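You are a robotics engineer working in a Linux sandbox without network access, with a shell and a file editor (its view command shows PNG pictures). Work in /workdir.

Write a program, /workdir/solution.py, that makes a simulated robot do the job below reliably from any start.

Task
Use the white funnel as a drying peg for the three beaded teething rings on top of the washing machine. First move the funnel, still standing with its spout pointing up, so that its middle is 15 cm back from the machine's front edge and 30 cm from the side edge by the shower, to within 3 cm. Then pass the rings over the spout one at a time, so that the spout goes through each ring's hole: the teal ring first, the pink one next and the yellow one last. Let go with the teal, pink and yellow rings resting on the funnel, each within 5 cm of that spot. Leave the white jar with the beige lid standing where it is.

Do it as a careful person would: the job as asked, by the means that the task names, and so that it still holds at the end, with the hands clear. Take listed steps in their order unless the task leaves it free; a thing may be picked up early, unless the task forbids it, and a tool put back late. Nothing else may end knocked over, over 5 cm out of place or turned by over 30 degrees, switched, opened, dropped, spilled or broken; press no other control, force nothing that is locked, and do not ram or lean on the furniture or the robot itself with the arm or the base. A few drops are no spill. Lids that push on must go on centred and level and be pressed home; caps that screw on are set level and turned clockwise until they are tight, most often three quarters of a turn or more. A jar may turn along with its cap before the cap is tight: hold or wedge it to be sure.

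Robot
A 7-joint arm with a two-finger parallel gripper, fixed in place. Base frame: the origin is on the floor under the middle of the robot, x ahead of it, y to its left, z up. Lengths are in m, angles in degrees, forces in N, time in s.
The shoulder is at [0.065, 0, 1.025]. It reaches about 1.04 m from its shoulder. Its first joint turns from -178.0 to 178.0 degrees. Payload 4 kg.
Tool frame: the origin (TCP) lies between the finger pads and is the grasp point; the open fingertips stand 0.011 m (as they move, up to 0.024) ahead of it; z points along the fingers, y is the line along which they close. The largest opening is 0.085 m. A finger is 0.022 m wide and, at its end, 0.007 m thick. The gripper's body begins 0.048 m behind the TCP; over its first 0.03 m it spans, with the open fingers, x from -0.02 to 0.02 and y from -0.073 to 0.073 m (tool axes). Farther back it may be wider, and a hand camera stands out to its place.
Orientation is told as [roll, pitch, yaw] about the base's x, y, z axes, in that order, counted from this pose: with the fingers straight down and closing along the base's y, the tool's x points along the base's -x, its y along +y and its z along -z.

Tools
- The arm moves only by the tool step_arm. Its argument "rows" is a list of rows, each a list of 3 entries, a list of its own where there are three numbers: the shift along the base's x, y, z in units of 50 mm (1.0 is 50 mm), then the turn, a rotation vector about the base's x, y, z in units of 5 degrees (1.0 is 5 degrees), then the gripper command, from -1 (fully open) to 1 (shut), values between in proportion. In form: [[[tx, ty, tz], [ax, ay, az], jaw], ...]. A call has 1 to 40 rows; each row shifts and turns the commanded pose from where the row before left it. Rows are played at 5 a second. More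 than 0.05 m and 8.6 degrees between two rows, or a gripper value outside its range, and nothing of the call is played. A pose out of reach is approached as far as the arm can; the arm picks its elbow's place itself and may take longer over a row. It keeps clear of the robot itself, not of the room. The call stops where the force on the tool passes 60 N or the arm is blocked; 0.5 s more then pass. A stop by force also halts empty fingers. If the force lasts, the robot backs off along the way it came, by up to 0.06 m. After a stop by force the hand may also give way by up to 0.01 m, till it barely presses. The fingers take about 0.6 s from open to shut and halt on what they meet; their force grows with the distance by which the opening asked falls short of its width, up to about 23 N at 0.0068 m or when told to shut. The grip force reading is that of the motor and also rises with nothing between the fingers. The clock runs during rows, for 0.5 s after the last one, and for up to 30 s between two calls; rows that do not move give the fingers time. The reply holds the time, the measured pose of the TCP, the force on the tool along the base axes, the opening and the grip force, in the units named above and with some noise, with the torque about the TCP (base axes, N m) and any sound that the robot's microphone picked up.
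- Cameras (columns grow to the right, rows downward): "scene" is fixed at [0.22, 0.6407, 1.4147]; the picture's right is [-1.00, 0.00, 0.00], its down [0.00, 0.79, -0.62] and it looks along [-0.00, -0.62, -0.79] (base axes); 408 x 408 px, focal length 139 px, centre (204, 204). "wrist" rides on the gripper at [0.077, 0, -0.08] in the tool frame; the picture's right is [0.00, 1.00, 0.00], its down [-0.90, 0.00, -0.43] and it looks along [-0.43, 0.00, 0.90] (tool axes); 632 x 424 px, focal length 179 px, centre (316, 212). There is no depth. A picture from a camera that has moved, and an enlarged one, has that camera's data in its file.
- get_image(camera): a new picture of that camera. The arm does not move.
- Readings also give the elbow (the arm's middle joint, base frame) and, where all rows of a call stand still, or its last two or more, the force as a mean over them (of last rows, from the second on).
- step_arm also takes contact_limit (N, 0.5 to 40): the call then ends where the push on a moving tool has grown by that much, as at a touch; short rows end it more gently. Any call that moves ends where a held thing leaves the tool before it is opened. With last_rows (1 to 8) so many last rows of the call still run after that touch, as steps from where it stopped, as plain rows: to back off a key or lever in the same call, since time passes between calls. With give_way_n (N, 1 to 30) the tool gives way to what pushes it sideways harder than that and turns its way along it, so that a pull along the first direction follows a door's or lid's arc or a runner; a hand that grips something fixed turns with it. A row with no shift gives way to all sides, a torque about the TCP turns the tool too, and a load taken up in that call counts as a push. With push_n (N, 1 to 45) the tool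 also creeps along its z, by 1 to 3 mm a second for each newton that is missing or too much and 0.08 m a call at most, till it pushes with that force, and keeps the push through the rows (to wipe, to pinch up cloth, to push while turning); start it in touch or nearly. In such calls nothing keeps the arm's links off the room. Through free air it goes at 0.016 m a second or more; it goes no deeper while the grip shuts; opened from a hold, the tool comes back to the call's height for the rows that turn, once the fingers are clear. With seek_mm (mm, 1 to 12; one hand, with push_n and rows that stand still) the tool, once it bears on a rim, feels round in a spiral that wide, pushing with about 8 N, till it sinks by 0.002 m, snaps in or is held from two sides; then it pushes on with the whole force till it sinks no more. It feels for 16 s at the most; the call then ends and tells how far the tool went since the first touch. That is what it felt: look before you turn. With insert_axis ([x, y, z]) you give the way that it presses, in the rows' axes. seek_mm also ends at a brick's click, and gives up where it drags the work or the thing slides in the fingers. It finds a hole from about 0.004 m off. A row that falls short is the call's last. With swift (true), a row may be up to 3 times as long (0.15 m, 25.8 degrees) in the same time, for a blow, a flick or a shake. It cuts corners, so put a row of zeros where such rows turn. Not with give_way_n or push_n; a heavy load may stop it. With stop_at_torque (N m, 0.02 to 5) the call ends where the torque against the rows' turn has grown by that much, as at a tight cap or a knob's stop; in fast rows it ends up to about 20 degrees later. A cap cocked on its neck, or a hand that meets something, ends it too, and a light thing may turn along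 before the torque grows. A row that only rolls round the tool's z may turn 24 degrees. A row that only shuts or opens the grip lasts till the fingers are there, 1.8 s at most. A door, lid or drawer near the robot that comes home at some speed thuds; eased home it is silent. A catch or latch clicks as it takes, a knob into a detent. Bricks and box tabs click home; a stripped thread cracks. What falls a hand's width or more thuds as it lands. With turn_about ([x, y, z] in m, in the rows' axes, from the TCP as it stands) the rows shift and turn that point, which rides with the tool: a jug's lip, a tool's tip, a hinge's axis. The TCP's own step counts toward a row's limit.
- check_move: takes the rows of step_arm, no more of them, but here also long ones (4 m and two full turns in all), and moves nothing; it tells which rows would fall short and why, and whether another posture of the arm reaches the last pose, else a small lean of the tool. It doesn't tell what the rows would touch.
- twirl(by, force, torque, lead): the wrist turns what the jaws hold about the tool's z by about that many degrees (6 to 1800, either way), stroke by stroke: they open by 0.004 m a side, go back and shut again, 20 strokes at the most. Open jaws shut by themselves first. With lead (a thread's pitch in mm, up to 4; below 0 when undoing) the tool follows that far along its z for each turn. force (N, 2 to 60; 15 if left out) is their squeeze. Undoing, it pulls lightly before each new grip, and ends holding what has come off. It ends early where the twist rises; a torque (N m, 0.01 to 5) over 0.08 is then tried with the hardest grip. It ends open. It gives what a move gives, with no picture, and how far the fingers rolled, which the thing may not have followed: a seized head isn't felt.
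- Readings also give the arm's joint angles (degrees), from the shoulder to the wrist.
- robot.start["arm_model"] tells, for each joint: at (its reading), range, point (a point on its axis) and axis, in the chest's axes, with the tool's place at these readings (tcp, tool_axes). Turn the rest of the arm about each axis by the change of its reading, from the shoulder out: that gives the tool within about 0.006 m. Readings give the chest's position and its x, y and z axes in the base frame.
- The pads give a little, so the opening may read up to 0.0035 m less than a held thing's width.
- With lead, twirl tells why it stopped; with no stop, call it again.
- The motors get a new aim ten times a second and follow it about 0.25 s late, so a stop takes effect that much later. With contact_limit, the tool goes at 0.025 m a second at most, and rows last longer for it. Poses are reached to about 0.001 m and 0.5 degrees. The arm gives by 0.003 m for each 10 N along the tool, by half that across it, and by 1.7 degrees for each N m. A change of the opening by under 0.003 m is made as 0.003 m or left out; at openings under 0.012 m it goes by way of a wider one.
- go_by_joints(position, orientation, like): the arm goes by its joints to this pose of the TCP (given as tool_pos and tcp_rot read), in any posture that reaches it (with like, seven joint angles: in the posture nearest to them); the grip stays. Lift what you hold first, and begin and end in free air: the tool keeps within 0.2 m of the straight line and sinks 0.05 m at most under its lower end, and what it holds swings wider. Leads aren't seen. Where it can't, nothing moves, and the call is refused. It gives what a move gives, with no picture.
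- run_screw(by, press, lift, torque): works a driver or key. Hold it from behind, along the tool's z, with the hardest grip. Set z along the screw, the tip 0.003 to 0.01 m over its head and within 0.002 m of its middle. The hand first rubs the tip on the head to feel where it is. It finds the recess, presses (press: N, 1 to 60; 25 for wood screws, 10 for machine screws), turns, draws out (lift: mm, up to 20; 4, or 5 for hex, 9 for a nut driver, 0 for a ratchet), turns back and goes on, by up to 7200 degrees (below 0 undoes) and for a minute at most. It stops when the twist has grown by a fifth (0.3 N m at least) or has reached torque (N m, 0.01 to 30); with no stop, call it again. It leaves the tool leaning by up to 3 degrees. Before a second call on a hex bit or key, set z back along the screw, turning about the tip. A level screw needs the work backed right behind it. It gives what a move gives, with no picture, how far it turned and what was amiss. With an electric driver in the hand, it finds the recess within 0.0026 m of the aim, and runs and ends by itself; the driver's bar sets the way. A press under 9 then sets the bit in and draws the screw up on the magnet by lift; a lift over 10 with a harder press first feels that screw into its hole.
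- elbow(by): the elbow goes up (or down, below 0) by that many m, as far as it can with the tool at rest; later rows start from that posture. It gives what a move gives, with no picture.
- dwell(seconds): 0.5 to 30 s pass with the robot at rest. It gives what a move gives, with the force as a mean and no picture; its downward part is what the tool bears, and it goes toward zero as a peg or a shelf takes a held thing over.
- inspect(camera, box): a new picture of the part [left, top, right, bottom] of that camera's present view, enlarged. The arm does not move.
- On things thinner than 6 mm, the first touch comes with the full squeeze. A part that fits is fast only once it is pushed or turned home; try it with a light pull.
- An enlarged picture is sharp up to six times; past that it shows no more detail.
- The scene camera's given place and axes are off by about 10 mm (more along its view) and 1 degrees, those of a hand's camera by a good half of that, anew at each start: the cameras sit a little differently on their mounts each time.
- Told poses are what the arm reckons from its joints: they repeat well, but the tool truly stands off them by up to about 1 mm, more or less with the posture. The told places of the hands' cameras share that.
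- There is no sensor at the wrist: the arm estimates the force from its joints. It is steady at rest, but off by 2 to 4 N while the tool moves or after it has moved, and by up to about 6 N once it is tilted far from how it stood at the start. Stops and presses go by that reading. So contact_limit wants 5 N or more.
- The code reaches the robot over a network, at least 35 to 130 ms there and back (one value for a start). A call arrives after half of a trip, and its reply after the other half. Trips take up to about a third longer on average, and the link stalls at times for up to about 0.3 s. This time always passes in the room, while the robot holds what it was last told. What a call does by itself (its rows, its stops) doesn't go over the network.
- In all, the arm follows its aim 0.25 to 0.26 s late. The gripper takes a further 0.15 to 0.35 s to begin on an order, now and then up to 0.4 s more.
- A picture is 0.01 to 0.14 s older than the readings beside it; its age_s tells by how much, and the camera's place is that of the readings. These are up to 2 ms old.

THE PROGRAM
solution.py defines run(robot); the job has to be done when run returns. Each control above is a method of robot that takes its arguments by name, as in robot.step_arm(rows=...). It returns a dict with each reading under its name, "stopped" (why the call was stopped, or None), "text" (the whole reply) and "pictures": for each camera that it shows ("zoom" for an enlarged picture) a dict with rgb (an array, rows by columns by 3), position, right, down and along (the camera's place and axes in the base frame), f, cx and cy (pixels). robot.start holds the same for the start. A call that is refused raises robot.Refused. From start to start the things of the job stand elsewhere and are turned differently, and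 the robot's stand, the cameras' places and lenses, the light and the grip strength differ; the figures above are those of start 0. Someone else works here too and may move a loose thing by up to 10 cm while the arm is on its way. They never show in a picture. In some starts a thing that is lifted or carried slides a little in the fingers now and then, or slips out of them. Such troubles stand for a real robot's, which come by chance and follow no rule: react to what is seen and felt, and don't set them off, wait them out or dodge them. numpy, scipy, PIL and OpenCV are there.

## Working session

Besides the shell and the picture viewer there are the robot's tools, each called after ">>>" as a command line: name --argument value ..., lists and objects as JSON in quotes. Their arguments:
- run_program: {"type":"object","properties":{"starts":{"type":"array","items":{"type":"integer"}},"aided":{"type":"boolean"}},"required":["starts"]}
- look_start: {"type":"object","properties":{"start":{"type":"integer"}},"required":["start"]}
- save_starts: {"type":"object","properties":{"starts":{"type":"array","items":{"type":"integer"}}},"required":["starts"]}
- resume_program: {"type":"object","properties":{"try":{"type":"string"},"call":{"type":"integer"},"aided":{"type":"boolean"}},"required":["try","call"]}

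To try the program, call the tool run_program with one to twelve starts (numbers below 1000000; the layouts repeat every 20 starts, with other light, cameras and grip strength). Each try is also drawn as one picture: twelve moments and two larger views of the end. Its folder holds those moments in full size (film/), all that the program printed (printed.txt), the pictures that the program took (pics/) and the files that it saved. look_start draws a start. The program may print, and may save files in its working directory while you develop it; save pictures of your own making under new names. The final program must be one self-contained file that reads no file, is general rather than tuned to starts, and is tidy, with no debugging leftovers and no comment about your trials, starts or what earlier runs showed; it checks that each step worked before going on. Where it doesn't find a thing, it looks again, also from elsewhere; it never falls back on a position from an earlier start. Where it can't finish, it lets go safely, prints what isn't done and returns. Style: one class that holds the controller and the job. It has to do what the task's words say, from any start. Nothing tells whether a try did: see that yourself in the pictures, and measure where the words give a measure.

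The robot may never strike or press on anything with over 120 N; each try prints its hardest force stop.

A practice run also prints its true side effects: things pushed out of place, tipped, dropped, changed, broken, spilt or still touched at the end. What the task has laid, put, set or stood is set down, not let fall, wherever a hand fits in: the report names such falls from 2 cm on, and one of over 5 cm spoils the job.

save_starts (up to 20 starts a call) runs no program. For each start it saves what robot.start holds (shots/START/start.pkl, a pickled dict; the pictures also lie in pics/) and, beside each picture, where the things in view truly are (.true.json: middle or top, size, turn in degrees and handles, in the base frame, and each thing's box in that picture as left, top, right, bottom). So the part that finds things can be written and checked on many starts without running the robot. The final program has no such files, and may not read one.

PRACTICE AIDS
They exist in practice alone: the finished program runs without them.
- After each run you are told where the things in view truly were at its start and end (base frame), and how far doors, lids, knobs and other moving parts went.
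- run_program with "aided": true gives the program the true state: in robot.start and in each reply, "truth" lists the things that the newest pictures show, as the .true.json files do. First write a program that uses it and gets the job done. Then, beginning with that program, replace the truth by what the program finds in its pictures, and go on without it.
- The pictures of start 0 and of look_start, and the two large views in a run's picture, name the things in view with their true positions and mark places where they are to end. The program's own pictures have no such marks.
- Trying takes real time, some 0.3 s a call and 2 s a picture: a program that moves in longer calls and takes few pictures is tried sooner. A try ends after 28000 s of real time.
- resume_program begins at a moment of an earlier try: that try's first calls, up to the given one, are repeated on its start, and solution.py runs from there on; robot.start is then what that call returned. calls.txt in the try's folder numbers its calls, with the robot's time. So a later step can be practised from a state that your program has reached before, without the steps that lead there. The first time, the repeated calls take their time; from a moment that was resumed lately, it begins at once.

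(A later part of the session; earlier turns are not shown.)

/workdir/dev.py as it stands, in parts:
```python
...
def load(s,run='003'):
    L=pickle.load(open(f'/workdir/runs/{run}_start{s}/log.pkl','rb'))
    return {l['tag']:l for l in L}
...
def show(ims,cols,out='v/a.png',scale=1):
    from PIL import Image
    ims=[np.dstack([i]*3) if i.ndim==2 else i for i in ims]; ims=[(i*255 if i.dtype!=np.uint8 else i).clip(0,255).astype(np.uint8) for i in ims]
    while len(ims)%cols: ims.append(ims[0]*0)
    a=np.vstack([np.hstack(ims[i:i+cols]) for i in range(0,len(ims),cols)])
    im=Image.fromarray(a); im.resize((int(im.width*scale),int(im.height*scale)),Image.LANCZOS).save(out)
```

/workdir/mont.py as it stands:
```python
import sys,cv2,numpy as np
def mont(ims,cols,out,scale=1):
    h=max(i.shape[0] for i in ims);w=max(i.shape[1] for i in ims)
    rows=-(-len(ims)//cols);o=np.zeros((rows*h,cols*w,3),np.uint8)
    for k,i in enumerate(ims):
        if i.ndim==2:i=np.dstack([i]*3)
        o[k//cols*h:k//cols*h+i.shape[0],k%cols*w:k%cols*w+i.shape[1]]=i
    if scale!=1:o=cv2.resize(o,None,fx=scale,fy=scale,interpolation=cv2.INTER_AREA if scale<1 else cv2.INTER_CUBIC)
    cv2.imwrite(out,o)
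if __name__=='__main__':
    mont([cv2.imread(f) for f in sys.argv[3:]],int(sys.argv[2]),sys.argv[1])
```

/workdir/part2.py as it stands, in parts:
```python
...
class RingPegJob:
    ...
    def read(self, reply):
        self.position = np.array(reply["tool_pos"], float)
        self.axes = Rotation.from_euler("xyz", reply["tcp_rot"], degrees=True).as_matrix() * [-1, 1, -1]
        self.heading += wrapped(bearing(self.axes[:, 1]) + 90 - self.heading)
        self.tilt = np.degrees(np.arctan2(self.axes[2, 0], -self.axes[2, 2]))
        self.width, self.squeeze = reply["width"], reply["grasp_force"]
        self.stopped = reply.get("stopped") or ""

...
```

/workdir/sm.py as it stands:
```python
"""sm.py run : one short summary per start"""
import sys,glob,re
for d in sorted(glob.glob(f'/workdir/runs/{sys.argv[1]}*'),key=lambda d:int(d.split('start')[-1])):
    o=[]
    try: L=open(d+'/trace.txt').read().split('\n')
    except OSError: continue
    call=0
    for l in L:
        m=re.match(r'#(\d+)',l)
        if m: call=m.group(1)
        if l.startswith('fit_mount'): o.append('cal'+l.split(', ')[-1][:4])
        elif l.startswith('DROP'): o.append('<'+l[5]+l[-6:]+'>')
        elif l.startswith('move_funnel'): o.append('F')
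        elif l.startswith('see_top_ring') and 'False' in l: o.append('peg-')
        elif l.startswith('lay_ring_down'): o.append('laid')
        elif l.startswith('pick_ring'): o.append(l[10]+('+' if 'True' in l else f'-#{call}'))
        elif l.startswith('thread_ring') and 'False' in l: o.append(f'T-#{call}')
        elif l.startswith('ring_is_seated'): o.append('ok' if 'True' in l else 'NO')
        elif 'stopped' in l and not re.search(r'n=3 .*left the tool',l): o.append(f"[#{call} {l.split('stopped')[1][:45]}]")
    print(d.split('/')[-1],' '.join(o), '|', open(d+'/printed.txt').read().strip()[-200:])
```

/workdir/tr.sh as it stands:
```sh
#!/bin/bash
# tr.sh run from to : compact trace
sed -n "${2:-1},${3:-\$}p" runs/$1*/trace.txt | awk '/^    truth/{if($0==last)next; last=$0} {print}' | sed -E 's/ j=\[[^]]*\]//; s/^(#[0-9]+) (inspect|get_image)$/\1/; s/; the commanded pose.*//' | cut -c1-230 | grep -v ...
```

>>> run_program --starts '[46,6,33,35,43,66]' --aided true

```text
start 46: the program ran to its end; ended at 174 s after 118 calls; force stops 0; side effects: none; picture: runs/014_start46/film.png
truly, at the start (base frame, m): funnel middle [0.416, 0.179, 0.912], turned 141.0 degrees; washer top top [0.394, 0.327, 0.85], turned -45.0 degrees; teething ring middle [0.206, 0.467, 0.858], turned -47.0 degrees; teething ring middle [0.35, 0.559, 0.858], turned -2.0 degrees; teething ring middle [0.264, 0.372, 0.858], turned -93.0 degrees; scent bead jar middle [0.6, 0.264, 0.917], turned 102.0 degrees; jar lid middle [0.6, 0.264, 0.991], turned 102.0 degrees; toilet roll middle [0.674, 0.431, 1.027], turned 147.0 degrees; toilet roll middle [0.606, 0.506, 1.172], turned -25.0 degrees; toilet roll middle [0.758, 0.348, 1.027], turned -119.0 degrees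; toilet roll middle [0.596, 0.517, 1.027], turned 53.0 degrees; toilet roll middle [0.672, 0.432, 0.929], turned 100.0 degrees; washer program dial middle [0.271, 0.205, 0.783], turned to 0.0 degrees (shut 0.0, open 310.0); toilet roll middle [0.76, 0.353, 0.929], turned -166.0 degrees; toilet roll middle [0.591, 0.515, 0.929], turned 6.0 degrees; toilet roll middle [0.503, 0.6, 1.172], turned -72.0 degrees
truly, at the end (base frame, m): funnel middle [0.392, 0.324, 0.912], turned 141.0 degrees; teething ring middle [0.391, 0.325, 0.918], turned -175.0 degrees; teething ring middle [0.392, 0.324, 0.935], turned -176.0 degrees; teething ring middle [0.391, 0.324, 0.952], turned 148.0 degrees; scent bead jar middle [0.6, 0.264, 0.917], turned 102.0 degrees; jar lid middle [0.6, 0.264, 0.991], turned 102.0 degrees; washer program dial middle [0.271, 0.205, 0.783], turned to 0.0 degrees (shut 0.0, open 310.0); toilet roll middle [0.606, 0.506, 1.172], turned -25.0 degrees; toilet roll middle [0.503, 0.6, 1.172], turned -72.0 degrees
truly, parts that move: washer program dial turns from 0 (shut) to 310 (open) degrees: 0 at the start, 0 to 0 on the way, 0 at the end; detergent drawer slides from 0 (shut) to 170 (open) mm: 0 at the start, 0 to 0 on the way, 0 at the end; washer door turns from 0 (shut) to 125 (open) degrees: 0 at the start, 0 to 0 on the way, 0 at the end
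Done: the funnel is 1 mm from its spot and bears the rings in the order teal, pink, yellow.

start 6: the program ran to its end; ended at 192 s after 128 calls; force stops 0; side effects: none; picture: runs/014_start6/film.png
truly, at the start (base frame, m): funnel middle [0.416, 0.179, 0.912], turned 141.0 degrees; washer top top [0.394, 0.327, 0.85], turned -45.0 degrees; teething ring middle [0.206, 0.467, 0.858], turned -47.0 degrees; teething ring middle [0.35, 0.559, 0.858], turned -2.0 degrees; teething ring middle [0.264, 0.372, 0.858], turned -93.0 degrees; scent bead jar middle [0.6, 0.264, 0.917], turned 102.0 degrees; jar lid middle [0.6, 0.264, 0.991], turned 102.0 degrees; washer program dial middle [0.271, 0.205, 0.783], turned to 0.0 degrees (shut 0.0, open 310.0); toilet roll middle [0.758, 0.348, 1.027], turned -119.0 degrees; toilet roll middle [0.674, 0.431, 1.027], turned 147.0 degrees
truly, at the end (base frame, m): funnel middle [0.391, 0.324, 0.912], turned 141.0 degrees; teething ring middle [0.39, 0.324, 0.918], turned -175.0 degrees; teething ring middle [0.39, 0.324, 0.935], turned -161.0 degrees; teething ring middle [0.389, 0.324, 0.952], turned 154.0 degrees; scent bead jar middle [0.6, 0.264, 0.917], turned 102.0 degrees; jar lid middle [0.6, 0.264, 0.991], turned 102.0 degrees; washer program dial middle [0.271, 0.205, 0.783], turned to 0.0 degrees (shut 0.0, open 310.0); toilet roll middle [0.503, 0.6, 1.172], turned -72.0 degrees
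truly, parts that move: washer program dial turns from 0 (shut) to 310 (open) degrees: 0 at the start, 0 to 0 on the way, 0 at the end; detergent drawer slides from 0 (shut) to 170 (open) mm: 0 at the start, 0 to 0 on the way, 0 at the end
Done: the funnel is 0 mm from its spot and bears the rings in the order teal, pink, yellow.

start 33: the program ran to its end; ended at 171 s after 119 calls; force stops 0; side effects: none; picture: runs/014_start33/film.png
truly, at the start (base frame, m): funnel middle [0.667, 0.127, 0.912], turned -130.0 degrees; washer top top [0.535, 0.327, 0.85], turned -45.0 degrees; teething ring middle [0.312, 0.446, 0.858], turned 178.0 degrees; teething ring middle [0.51, 0.539, 0.858], turned 87.0 degrees; teething ring middle [0.411, 0.294, 0.858], turned 129.0 degrees; scent bead jar middle [0.707, 0.31, 0.917], turned 99.0 degrees; jar lid middle [0.707, 0.31, 0.991], turned 99.0 degrees; washer program dial middle [0.412, 0.205, 0.783], turned to 0.0 degrees (shut 0.0, open 310.0)
truly, at the end (base frame, m): funnel middle [0.534, 0.324, 0.912], turned -130.0 degrees; washer top top [0.535, 0.327, 0.85], turned -45.0 degrees; teething ring middle [0.533, 0.324, 0.918], turned 66.0 degrees; teething ring middle [0.533, 0.323, 0.935], turned -54.0 degrees; teething ring middle [0.533, 0.324, 0.952], turned 34.0 degrees; scent bead jar middle [0.707, 0.31, 0.917], turned 99.0 degrees; jar lid middle [0.707, 0.31, 0.991], turned 99.0 degrees; washer program dial middle [0.412, 0.205, 0.783], turned to 0.0 degrees (shut 0.0, open 310.0); toilet roll middle [0.748, 0.506, 1.172], turned -25.0 degrees; toilet roll middle [0.644, 0.6, 1.172], turned -72.0 degrees
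truly, parts that move: washer program dial turns from 0 (shut) to 310 (open) degrees: 0 at the start, 0 to 0 on the way, 0 at the end; detergent drawer slides from 0 (shut) to 170 (open) mm: 0 at the start, 0 to 0 on the way, 0 at the end; washer door turns from 0 (shut) to 125 (open) degrees: 0 at the start, 0 to 0 on the way, 0 at the end
Done: the funnel is 1 mm from its spot and bears the rings in the order teal, pink, yellow.

start 35: the program ran to its end; ended at 203 s after 147 calls; force stops 0; side effects: none; picture: runs/014_start35/film.png
truly, at the start (base frame, m): funnel middle [0.505, 0.204, 0.912], turned 44.0 degrees; washer top top [0.394, 0.327, 0.85], turned -45.0 degrees; teething ring middle [0.181, 0.433, 0.858], turned -106.0 degrees; teething ring middle [0.255, 0.544, 0.858], turned -175.0 degrees; teething ring middle [0.297, 0.269, 0.858], turned 147.0 degrees; scent bead jar middle [0.508, 0.382, 0.917], turned 41.0 degrees; jar lid middle [0.508, 0.382, 0.991], turned 41.0 degrees; toilet roll middle [0.606, 0.506, 1.172], turned -25.0 degrees; toilet roll middle [0.596, 0.517, 1.027], turned 53.0 degrees; toilet roll middle [0.503, 0.6, 1.172], turned -72.0 degrees; toilet roll middle [0.509, 0.594, 1.027], turned -41.0 degrees; toilet roll middle [0.674, 0.431, 1.027], turned 147.0 degrees; washer program dial middle [0.271, 0.205, 0.783], turned to 0.0 degrees (shut 0.0, open 310.0); toilet roll middle [0.591, 0.515, 0.929], turned 6.0 degrees; toilet roll middle [0.512, 0.6, 0.929], turned -88.0 degrees; toilet roll middle [0.672, 0.432, 0.929], turned 100.0 degrees
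truly, at the end (base frame, m): funnel middle [0.391, 0.323, 0.912], turned 44.0 degrees; teething ring middle [0.39, 0.323, 0.918], turned 112.0 degrees; teething ring middle [0.391, 0.323, 0.935], turned 78.0 degrees; teething ring middle [0.389, 0.323, 0.952], turned 51.0 degrees; scent bead jar middle [0.508, 0.382, 0.917], turned 41.0 degrees; jar lid middle [0.508, 0.382, 0.991], turned 41.0 degrees; washer program dial middle [0.271, 0.205, 0.783], turned to 0.0 degrees (shut 0.0, open 310.0); toilet roll middle [0.606, 0.506, 1.172], turned -25.0 degrees; toilet roll middle [0.503, 0.6, 1.172], turned -72.0 degrees
truly, parts that move: washer program dial turns from 0 (shut) to 310 (open) degrees: 0 at the start, 0 to 0 on the way, 0 at the end; detergent drawer slides from 0 (shut) to 170 (open) mm: 0 at the start, 0 to 0 on the way, 0 at the end; washer door turns from 0 (shut) to 125 (open) degrees: 0 at the start, 0 to 0 on the way, 0 at the end
Done: the funnel is 0 mm from its spot and bears the rings in the order teal, pink, yellow.

start 43: the program ran to its end; ended at 172 s after 120 calls; force stops 0; side effects: none; picture: runs/014_start43/film.png
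truly, at the start (base frame, m): funnel middle [0.508, 0.291, 0.912], turned -126.0 degrees; washer top top [0.5, 0.363, 0.85], turned -45.0 degrees; teething ring middle [0.292, 0.496, 0.858], turned -176.0 degrees; teething ring middle [0.472, 0.559, 0.858], turned -29.0 degrees; teething ring middle [0.39, 0.433, 0.858], turned -25.0 degrees; scent bead jar middle [0.684, 0.325, 0.917], turned 9.0 degrees; detergent drawer middle [0.302, 0.464, 0.764], slid to 0.0 (shut 0.0, open 0.17); washer program dial middle [0.377, 0.24, 0.783], turned to 0.0 degrees (shut 0.0, open 310.0)
truly, at the end (base frame, m): funnel middle [0.5, 0.359, 0.912], turned -126.0 degrees; teething ring middle [0.499, 0.361, 0.919], turned 47.0 degrees; teething ring middle [0.5, 0.359, 0.936], turned -177.0 degrees; teething ring middle [0.499, 0.36, 0.953], turned -117.0 degrees; scent bead jar middle [0.684, 0.325, 0.917], turned 9.0 degrees; jar lid middle [0.684, 0.325, 0.991], turned 9.0 degrees; washer program dial middle [0.377, 0.24, 0.783], turned to 0.0 degrees (shut 0.0, open 310.0)
truly, parts that move: detergent drawer slides from 0 (shut) to 170 (open) mm: 0 at the start, 0 to 0 on the way, 0 at the end; washer program dial turns from 0 (shut) to 310 (open) degrees: 0 at the start, 0 to 0 on the way, 0 at the end; washer door turns from 0 (shut) to 125 (open) degrees: 0 at the start, 0 to 0 on the way, 0 at the end
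Done: the funnel is 1 mm from its spot and bears the rings in the order teal, pink, yellow.

start 66: the program ran to its end; ended at 170 s after 119 calls; force stops 0; side effects: none; picture: runs/014_start66/film.png
truly, at the start (base frame, m): funnel middle [0.416, 0.179, 0.912], turned 141.0 degrees; washer top top [0.394, 0.327, 0.85], turned -45.0 degrees; teething ring middle [0.206, 0.467, 0.858], turned -47.0 degrees; teething ring middle [0.35, 0.559, 0.858], turned -2.0 degrees; teething ring middle [0.264, 0.372, 0.858], turned -93.0 degrees; scent bead jar middle [0.6, 0.264, 0.917], turned 102.0 degrees; detergent drawer middle [0.196, 0.429, 0.764], slid to 0.0 (shut 0.0, open 0.17); washer program dial middle [0.271, 0.205, 0.783], turned to 0.0 degrees (shut 0.0, open 310.0); toilet roll middle [0.503, 0.6, 1.172], turned -72.0 degrees
truly, at the end (base frame, m): funnel middle [0.39, 0.324, 0.912], turned 141.0 degrees; teething ring middle [0.39, 0.326, 0.918], turned -175.0 degrees; teething ring middle [0.39, 0.324, 0.935], turned -163.0 degrees; teething ring middle [0.39, 0.325, 0.952], turned 171.0 degrees; scent bead jar middle [0.6, 0.264, 0.917], turned 102.0 degrees; jar lid middle [0.6, 0.264, 0.991], turned 102.0 degrees; washer program dial middle [0.271, 0.205, 0.783], turned to 0.0 degrees (shut 0.0, open 310.0); toilet roll middle [0.606, 0.506, 1.172], turned -25.0 degrees; toilet roll middle [0.503, 0.6, 1.172], turned -72.0 degrees
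truly, parts that move: detergent drawer slides from 0 (shut) to 170 (open) mm: 0 at the start, 0 to 0 on the way, 0 at the end; washer program dial turns from 0 (shut) to 310 (open) degrees: 0 at the start, 0 to 0 on the way, 0 at the end; washer door turns from 0 (shut) to 125 (open) degrees: 0 at the start, 0 to 0 on the way, 0 at the end
Done: the funnel is 0 mm from its spot and bears the rings in the order teal, pink, yellow.
```

```bash
cd /workdir && python3 sm.py 014 | sed -E 's/ in row [0-9]+: the held thing left the tool; the ?/L/g; s/\| Done.*//' | cut -c1-300; t(){ n=$(grep -n "^#$2 " runs/$1/trace.txt | cut -d: -f1); m=$(grep -n "^#$3 " runs/$1/trace.txt | cut -d: -f1); echo "== $1"; ./tr.sh $1 $n $m | grep -v "^best_head\|^note_things" | sed -E 's/ teet\[[^]]*0.858\]\/0//g; s/^fit_ring\(.*\) ->/fit/'| cut -c1-160; }; t 014_start46 33 51; cat > held.py <<'EOF'
import glob,re,sys,numpy as np
for d in sorted(glob.glob(f'/workdir/runs/{sys.argv[1]}*')):
    o=[];w=g=0
    for l in open(d+'/trace.txt'):
        m=re.search(r'w=([\d.]+) g=([\d.]+)',l)
        if m: w,g=float(m.group(1)),float(m.group(2))
        m=re.match(r'fit_ring\((\w+), (\[.*?\]), (\[.*?\]), ([\d.]+)\) -> (.*)',l)
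        if m:
            if m.group(5).startswith('None'): o.append('None'); continue
            c=np.array(eval(re.search(r'centre=(\[.*?\])',l).group(1))); n=eval(re.search(r'normal=(\[.*?\])',l).group(1))
            e=(c-eval(m.group(2)))*1000
            o.append(f"{m.group(1)[0]}{np.hypot(*e[:2]):.0f}/{e[2]:.0f}/{np.degrees(np.arccos(min(1,n[2]))):.0f}°/w{w*1000:.0f}")
        if l.startswith('thread_ring'): o.append(f'>w{w*1000:.0f}g{g:.0f}')
    print(d[-7:],' '.join(o))
EOF
python3 held.py 014
```

```text
014_start6 cal1) F t-#31 t+ ok p+ ok y+ ok 
014_start33 cal0.91 F t+ ok p+ ok y+ ok 
014_start35 cal0.99 F t+ [#40  in row 11: the arm was blocked (arm near the] T-#40 laid t+ ok p+ ok y+ ok 
014_start43 cal0.98 F t+ ok p+ ok y+ ok 
014_start46 cal0.99 F t+ ok p+ ok y+ ok 
014_start66 cal0.87 F t+ ok p+ ok y+ ok 
== 014_start46
#33 t=48.1 n=4c [0.2059, 0.4642, 0.8713] [-0.2, 19.9, -106.6] F[1.5, 1.1, -0.5] w=0.0852 g=0.0  
#34 t=49.7 n=3 [0.2058, 0.4646, 0.8718] [-0.2, 20.0, -106.6] F[-0.1, 0.7, 0.9] w=0.0608 g=1.6  
#35 t=51.2 n=2 [0.2048, 0.4646, 0.8755] [0.3, 20.2, -106.8] F[0.1, 0.3, 1.0] w=0.0452 g=26.1  
#36 t=52.5 n=3 [0.2049, 0.4644, 0.8759] [0.1, 20.1, -107.0] F[0.9, 0.1, 3.3] w=0.0432 g=28.5  
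#37 t=53.7 n=3 [0.2049, 0.4644, 0.8759] [0.1, 20.1, -107.0] F[0.8, 0.0, 3.2] w=0.0432 g=29.2  
#38 t=55.3 n=5 [0.2049, 0.4646, 0.905] [0.1, 20.0, -106.5] F[1.7, -0.3, -0.3] w=0.0432 g=28.3  
pick_ring(teal) -> True
    truth funn[0.392, 0.324, 0.912]/0 teet[0.206, 0.469, 0.888]/0
fit {centre=[0.2063, 0.4693, 0.8895] normal=[-0.0086, 0.0103, 0.9999] n=(196, 196) s=0.6812}
#40 t=61.6 n=27 [0.3273, 0.4195, 0.9048] [0.1, 20.0, 124.5] F[0.2, -0.2, 0.2] w=0.0432 g=28.5  
carry_ring([0.3273, 0.419, 0.975], -55.24) -> True
#41 t=63.2 n=5 [0.3275, 0.4195, 1.0158] [0.1, 20.0, 124.5] F[1.1, -0.8, -0.1] w=0.0432 g=29.2  
#42 t=64.8 n=5 [0.3662, 0.361, 1.0162] [-0.4, 19.9, 124.8] F[1.9, 0.5, -1.0] w=0.0432 g=28.4  
    truth funn[0.392, 0.324, 0.912]/0 teet[0.369, 0.357, 0.993]/3
spot_spout([0.3926, 0.3249, 0.975], 0.012) -> [0.3922, 0.3234, 0.975]
fit {centre=[0.3692, 0.3566, 0.9949] normal=[-0.0514, 0.052, 0.9973] n=(236, 236) s=0.6748}
#45 t=66.6 n=4 [0.389, 0.3282, 1.0158] [0.2, 20.1, 125.1] F[1.0, -0.7, -0.9] w=0.0432 g=29.1  
    truth funn[0.392, 0.324, 0.912]/0 teet[0.392, 0.324, 0.993]/3
fit {centre=[0.3919, 0.3238, 0.9941] normal=[-0.0385, 0.0501, 0.998] n=(236, 236) s=0.6793}
#47 t=69.1 n=6c [0.3892, 0.3282, 0.9846] [0.2, 20.1, 125.1] F[-0.4, 0.2, 1.0] w=0.0432 g=29.1  
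    truth funn[0.392, 0.324, 0.912]/0 teet[0.392, 0.324, 0.961]/3
fit {centre=[0.3921, 0.3237, 0.9637] normal=[-0.0419, 0.0668, 0.9969] n=(209, 209) s=0.6737}
#49 t=72.4 n=7c [0.3897, 0.3279, 0.9473] [-0.3, 20.1, 124.4] F[0.1, -0.5, -0.4] w=0.0636 g=32.0  
thread_ring() -> True
#50 t=73.8 n=3 [0.3899, 0.328, 0.9474] [-0.3, 20.1, 124.4] F[0.2, -0.5, -0.2] w=0.0852 g=0.2  
#51 t=75.0 n=3 [0.3899, 0.328, 0.9474] [-0.3, 20.1, 124.4] F[0.1, -0.5, -0.2] w=0.0852 g=0.0  
start33 t2/-0/4°/w44 t2/-3/2°/w44 t2/-3/3°/w44 t3/-2/4°/w44 >w64g42 p2/1/5°/w44 p2/0/5°/w44 p2/-0/5°/w44 p2/-0/4°/w44 >w44g38 y2/-2/1°/w51 y2/-0/2°/w51 y2/-2/2°/w51 y2/-1/1°/w51 >w51g35
start35 t2/-1/1°/w44 >w44g27 t2/-0/2°/w50 t2/-1/1°/w50 t2/-1/2°/w50 t2/0/3°/w50 >w73g29 p3/0/13°/w47 p2/0/12°/w47 p2/-2/13°/w47 p3/1/13°/w47 >w47g24 y1/-2/1°/w51 y2/1/3°/w51 y2/-0/2°/w51 y2/-1/3°/w51 >w51g24
start43 t2/-2/0°/w49 t2/-2/0°/w49 t2/-2/1°/w49 t3/-1/1°/w49 >w71g39 p3/-2/0°/w43 p3/-2/0°/w43 p3/-3/1°/w43 p2/-2/1°/w43 >w43g35 y2/-2/2°/w43 y2/-2/0°/w43 y2/-2/1°/w43 y2/-1/1°/w43 >w43g33
start46 t2/-3/1°/w43 t2/-9/4°/w43 t2/-9/4°/w43 t2/-8/5°/w43 >w64g32 p3/-2/6°/w46 p4/-2/3°/w44 p4/-3/3°/w44 p4/-3/3°/w44 >w44g30 y1/-2/1°/w50 y2/-2/2°/w50 y1/-2/1°/w50 y1/-3/2°/w50 >w50g28
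_start6 t3/0/3°/w47 t4/-0/2°/w47 t4/-0/2°/w47 t3/-0/2°/w46 >w64g23 p1/-1/1°/w52 p2/-2/1°/w52 p1/-2/1°/w52 p2/-1/2°/w52 >w52g20 y1/-1/0°/w54 y2/0/2°/w54 y1/-1/1°/w54 y1/-1/2°/w54 >w54g18
start66 t2/-1/1°/w43 t2/-5/4°/w43 t2/-6/4°/w43 t2/-5/4°/w43 >w64g42 p1/-1/6°/w50 p2/-1/4°/w49 p1/-2/4°/w49 p1/-1/5°/w49 >w49g35 y2/-3/0°/w50 y2/-1/2°/w49 y2/-2/2°/w49 y3/-3/2°/w49 >w49g38
```

```bash
cd /workdir && grep -A8 "^#39 \|^#38 " runs/014_start35/trace.txt | grep "^#\|carry\|best" | cut -c1-420 | head -12; python3 - <<'EOF'
import glob,re,numpy as np
J=[]
for d in sorted(glob.glob('/workdir/runs/01[34]*')):
    j=np.array([eval(m) for m in re.findall(r'j=(\[.*?\])',open(d+'/trace.txt').read())]); print(d[-11:],j.min(0),j.max(0))
import pickle
s=pickle.load(open('/workdir/shots/0/start.pkl','rb'))
print([ (j['range']) for j in s['arm_model']['joints']] if 'joints' in s['arm_model'] else s['arm_model'])
EOF
```

```text
#38 t=53.3 n=5 [0.1799, 0.4303, 0.9068] [0.1, 20.2, -105.2] F[0.9, -0.3, -2.7] w=0.0436 g=26.4 j=[76, 17, 3, 120, -3, 23, 3]  
#39 inspect
best_heading() -> -39.4
#40 t=56.8 n=24 [0.2267, 0.4166, 0.9068] [-0.3, 19.9, -147.8] F[0.6, 0.5, -1.7] w=0.0436 g=26.7 j=[95, 21, 23, 115, 10, 31, -50] stopped in row 11: the arm was blocked (arm near the robot's body); the commanded pose is now the measured one ['stops so far: 1']
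carry_ring([0.3025, 0.3941, 0.975], -39.4) -> False
best_heading() -> 32.69
013_start40 [  46  -16   11    9  -60   12 -115] [100  69  86 121   6 118  72]
013_start41 [ 25 -15  -2  47 -59  14 -85] [114  68  97 120   0 102  69]
013_start43 [  33  -16   -3   42  -47    9 -105] [ 91  67  82 110  14 105  74]
013_start46 [  14  -22  -29   64  -38    3 -117] [111  59  83 127  22  95  65]
013_start52 [ 19 -21 -12  73 -65  15 -77] [111  56  97 134  20  88  88]
013_start55 [   8  -21  -30   78  -31    4 -110] [ 97  37  59 124  18  83 102]
014_start33 [   4  -17  -28   30  -33   10 -101] [ 85  60  69 122  16  95  58]
014_start35 [  34  -20  -11   82  -54    4 -100] [109  47  72 138  16  82  67]
014_start43 [ 33 -16  -3  42 -49  10 -95] [ 90  68  84 110   2 106  76]
014_start46 [  14  -21  -29   65  -39    3 -118] [108  61  86 127  23  96  69]
/014_start6 [  57  -25   12   65  -36    4 -105] [141  59  83 127  26  94  67]
014_start66 [  53  -22   -4   65  -47    3 -107] [111  64  92 127  20  98  74]
{'at': [88.88, 7.84, 0.09, 88.89, -0.04, 83.17, 91.22], 'range': [[-175.0, 175.0], [-126.0, 126.0], [-175.0, 175.0], [2.0, 145.0], [-175.0, 175.0], [-117.0, 117.0], [-175.0, 175.0]], 'point': [[0.06, 0.0, -0.1284], [0.0654, -0.0001, 0.0], [0.0723, 0.0285, 0.2084], [0.0665, 0.0573, 0.4168], [0.0645, 0.2644, 0.3924], [0.0666, 0.3696, 0.38], [0.0663, 0.3698, 0.2126]], 'axis': [[0.0, 0.0, 1.0], [-0.9998, 0.0196, 0.0], [-0.0027, -0.1364, -0.9907], [-0.9998, 0.0212, -0.0002], [-0.0211, -0.9929, 0.1171], [-0.9998, 0.0213, 0.0004], [0.0004, -0.0017, 1.0]], 'slides': [False, False, False, False, False, False, False], 'tcp': [0.0663, 0.3701, 0.0705], 'tool_axes': [[-1.0, 0.0, 0.0004], [0.0, 1.0, 0.0017], [-0.0004, 0.0017, -1.0]]}
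```

View /workdir/runs/014_start35/film.png

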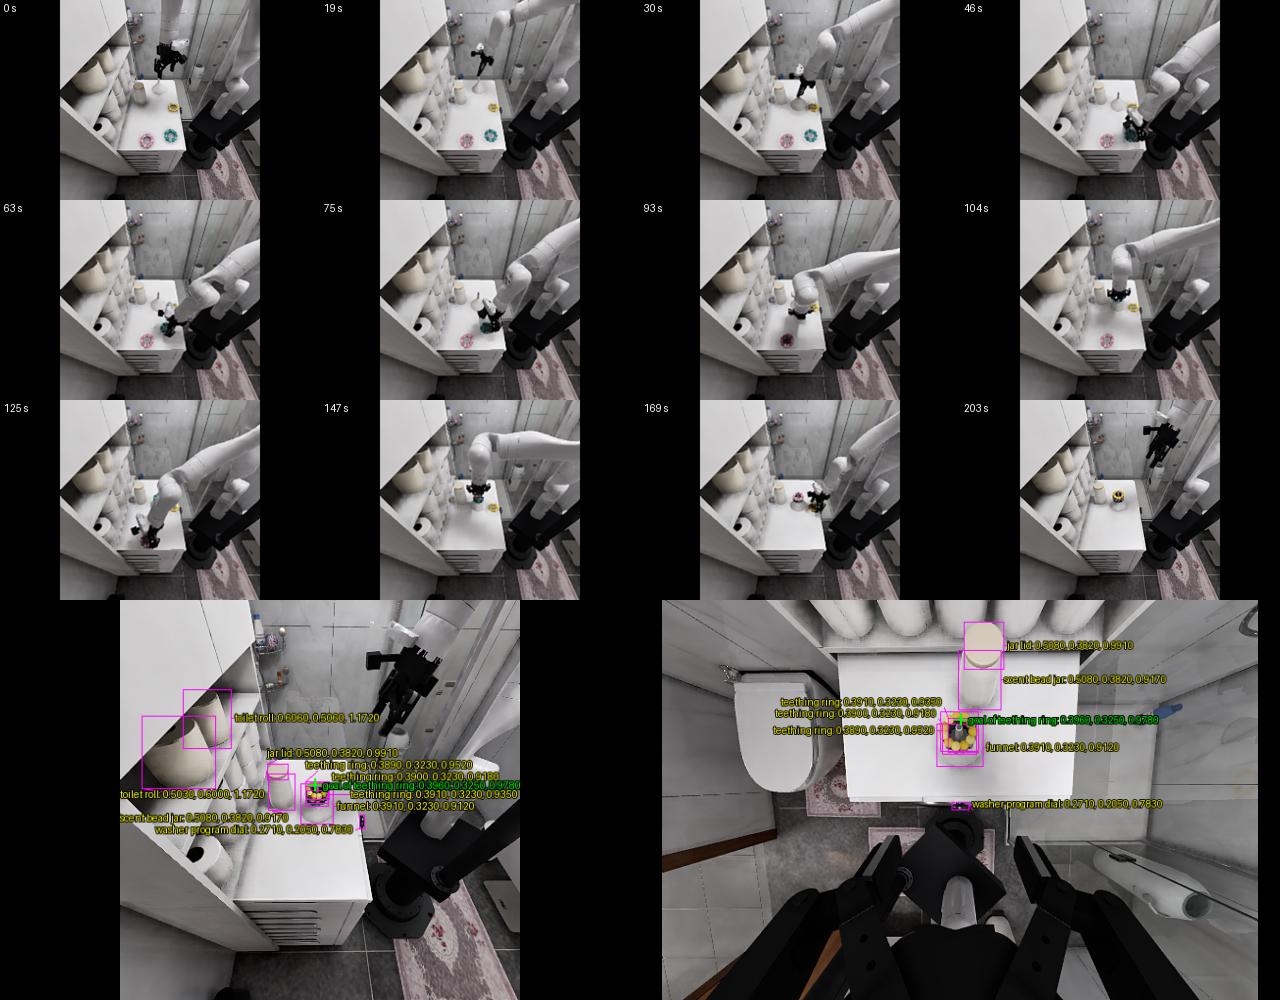

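```bash
cd /workdir && python3 - <<'EOF'
import glob,re,numpy as np,pickle
from scipy.spatial.transform import Rotation as R
m=pickle.load(open('/workdir/shots/0/start.pkl','rb'))['arm_model']
def fk(j):
    P=np.array(m['point']+[m['tcp']],float);A=np.array(m['axis'],float)
    for i in range(7):
        r=R.from_rotvec(A[i]*np.radians(j[i]-m['at'][i]))
        P[i+1:]=r.apply(P[i+1:]-P[i])+P[i]
        if i<6: A[i+1:]=r.apply(A[i+1:])
    return P+[0,0,1.025]
print(np.round(fk([95,21,23,115,10,31,-50]),3))
rows=[]
for d in sorted(glob.glob('/workdir/runs/01[0-4]*')):
    for l in open(d+'/trace.txt'):
        k=re.search(r'j=(\[.*?\])',l)
        if k:
            j=eval(k.group(1));P=fk(j); rows.append((d[-11:],l.split()[0],j,P[3],P[5],'blocked' in l))
print([r[:3] for r in rows if r[5]])
E=np.array([r[3] for r in rows]);W=np.array([r[4] for r in rows])
import matplotlib; matplotlib.use('Agg'); import matplotlib.pyplot as plt
f,a=plt.subplots(1,2,figsize=(11,5))
for ax,X,i in((a[0],E,3),(a[1],W,4)):
    ax.scatter(X[:,0],X[:,1],c=X[:,2],s=6); ax.set_aspect(1); ax.grid()
    for r in rows:
        if r[5]: ax.plot(*r[i][:2],'rx',ms=12)
plt.tight_layout();plt.savefig('v/a.png',dpi=80)
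EOF
```

```text
[[0.06  0.    0.897]
 [0.065 0.    1.025]
 [0.065 0.076 1.221]
 [0.053 0.153 1.417]
 [0.109 0.292 1.271]
 [0.14  0.361 1.198]
 [0.188 0.391 1.04 ]
 [0.229 0.417 0.907]]
[('014_start35', '#40', [95, 21, 23, 115, 10, 31, -50])]Traceback (most recent call last):
  File "<stdin>", line 20, in <module>
ModuleNotFoundError: No module named 'matplotlib'
```

View /workdir/v/a.png

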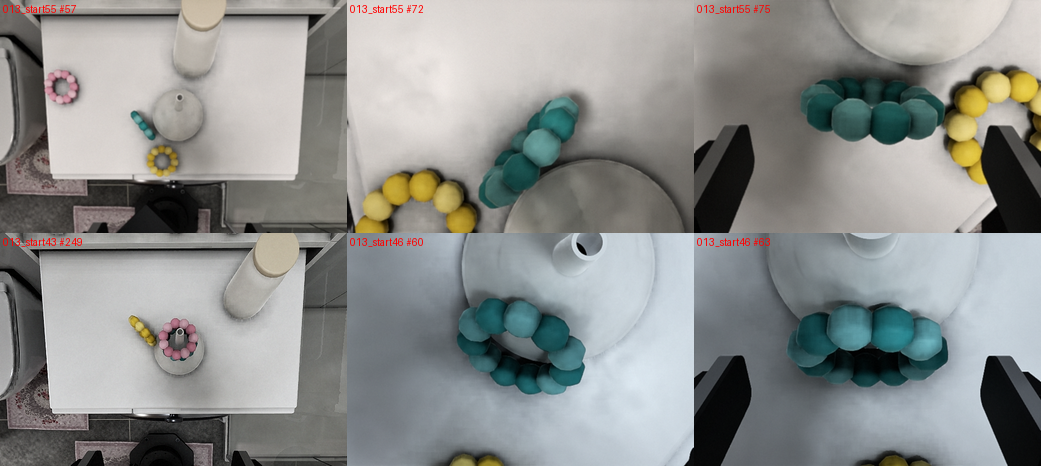

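```bash
cd /workdir && cat > fk.py <<'EOF'
import glob,re,numpy as np,pickle
from scipy.spatial.transform import Rotation as R
m=pickle.load(open('/workdir/shots/0/start.pkl','rb'))['arm_model']
def fk(j):
    P=np.array(m['point']+[m['tcp']],float);A=np.array(m['axis'],float)
    for i in range(7):
        r=R.from_rotvec(A[i]*np.radians(j[i]-m['at'][i]))
        P[i+1:]=r.apply(P[i+1:]-P[i])+P[i]
        if i<6: A[i+1:]=r.apply(A[i+1:])
    return P+[0,0,1.025]
def rows(pat):
    for d in sorted(glob.glob(f'/workdir/runs/{pat}*')):
        for l in open(d+'/trace.txt'):
            k=re.search(r'j=(\[.*?\])',l)
            if k:
                j=eval(k.group(1)); yield d[-11:],l.split()[0],j,fk(j),'blocked' in l
EOF
python3 - <<'EOF'
from fk import *
import cv2
from dev import show
im=np.full((700,800,3),255,np.uint8)
px=lambda p:(int(250+p[0]*900),int(620-p[1]*900))
for x in np.arange(-.2,.61,.1): cv2.line(im,px((x,-.1)),px((x,.7)),(220,220,220)); cv2.line(im,px((-.3,x)),px((.7,x)),(220,220,220))
cv2.circle(im,px((0,0)),6,(0,0,0),1)
for pat,c in(('01[0-1]',(0,160,0)),('01[3-4]',(0,0,255))):
    for r in rows(pat):
        cv2.circle(im,px(r[3][3]),2,c,-1); cv2.circle(im,px(r[3][5]),1,(c[0]+150,c[1],c[2]),-1)
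        if r[4]: B=r
cv2.drawMarker(im,px(B[3][3]),(255,0,0),cv2.MARKER_TILTED_CROSS,16,2);cv2.drawMarker(im,px(B[3][5]),(255,0,0),cv2.MARKER_CROSS,16,2)
show([im],1)
for r in rows('014_start35'):
    if 36<=int(r[1][1:])<=75 : print(r[1],r[2],np.round(r[3][3],2),end=' | ')
EOF
```

```text
#36 [75, 21, 2, 122, -4, 17, 4] [0.1  0.14 1.42] | #37 [75, 21, 2, 122, -4, 17, 5] [0.1  0.14 1.42] | #38 [76, 17, 3, 120, -3, 23, 3] [0.1  0.12 1.43] | #40 [95, 21, 23, 115, 10, 31, -50] [0.05 0.15 1.42] | #41 [96, 20, 23, 116, 10, 30, -50] [0.05 0.15 1.42] | #42 [95, 21, 23, 116, 10, 30, -50] [0.05 0.15 1.42] | #43 [95, 24, 23, 118, 10, 25, -51] [0.05 0.17 1.41] | #44 [96, 24, 23, 119, 10, 24, -52] [0.05 0.17 1.41] | #45 [96, 24, 23, 119, 10, 24, -52] [0.05 0.17 1.41] | #46 [88, 10, 12, 102, 15, 55, -51] [0.07 0.07 1.44] | #47 [80, -18, 24, 98, 11, 78, -13] [ 0.04 -0.13  1.43] | #49 [86, 4, 19, 108, -3, 48, 4] [0.07 0.03 1.44] | #52 [85, 6, 20, 106, -4, 49, 5] [0.07 0.05 1.44] | #53 [81, 18, 17, 121, -16, 22, 16] [0.09 0.13 1.42] | #55 [80, 19, 16, 122, -17, 20, 17] [0.09 0.14 1.42] | #56 [80, 20, 16, 121, -17, 21, 17] [0.09 0.14 1.42] | #57 [80, 20, 16, 121, -17, 20, 18] [0.09 0.14 1.42] | #58 [78, 22, 13, 123, -19, 17, 19] [0.1  0.15 1.41] | #59 [78, 21, 13, 123, -19, 17, 19] [0.1  0.15 1.42] | #60 [78, 21, 14, 122, -18, 18, 19] [0.1  0.15 1.42] | #61 [78, 21, 13, 122, -18, 18, 19] [0.1  0.15 1.42] | #62 [78, 21, 13, 122, -18, 18, 19] [0.1  0.15 1.42] | #63 [81, 18, 17, 120, -15, 24, 15] [0.09 0.13 1.42] | #65 [94, 37, 38, 93, -2, 61, -100] [0.05 0.26 1.36] | #66 [95, 30, 40, 82, 1, 78, -98] [0.05 0.21 1.39] | #67 [89, 27, 41, 86, 3, 73, -92] [0.07 0.19 1.4 ] | #70 [86, 27, 43, 87, 2, 71, -86] [0.08 0.19 1.4 ] | #72 [85, 29, 42, 92, 1, 64, -88] [0.09 0.21 1.39] | #74 [84, 31, 40,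 96, 0, 59, -88] [0.09 0.22 1.38] | #75 [84, 31, 40, 96, 0, 59, -88] [0.09 0.22 1.38] | 
```

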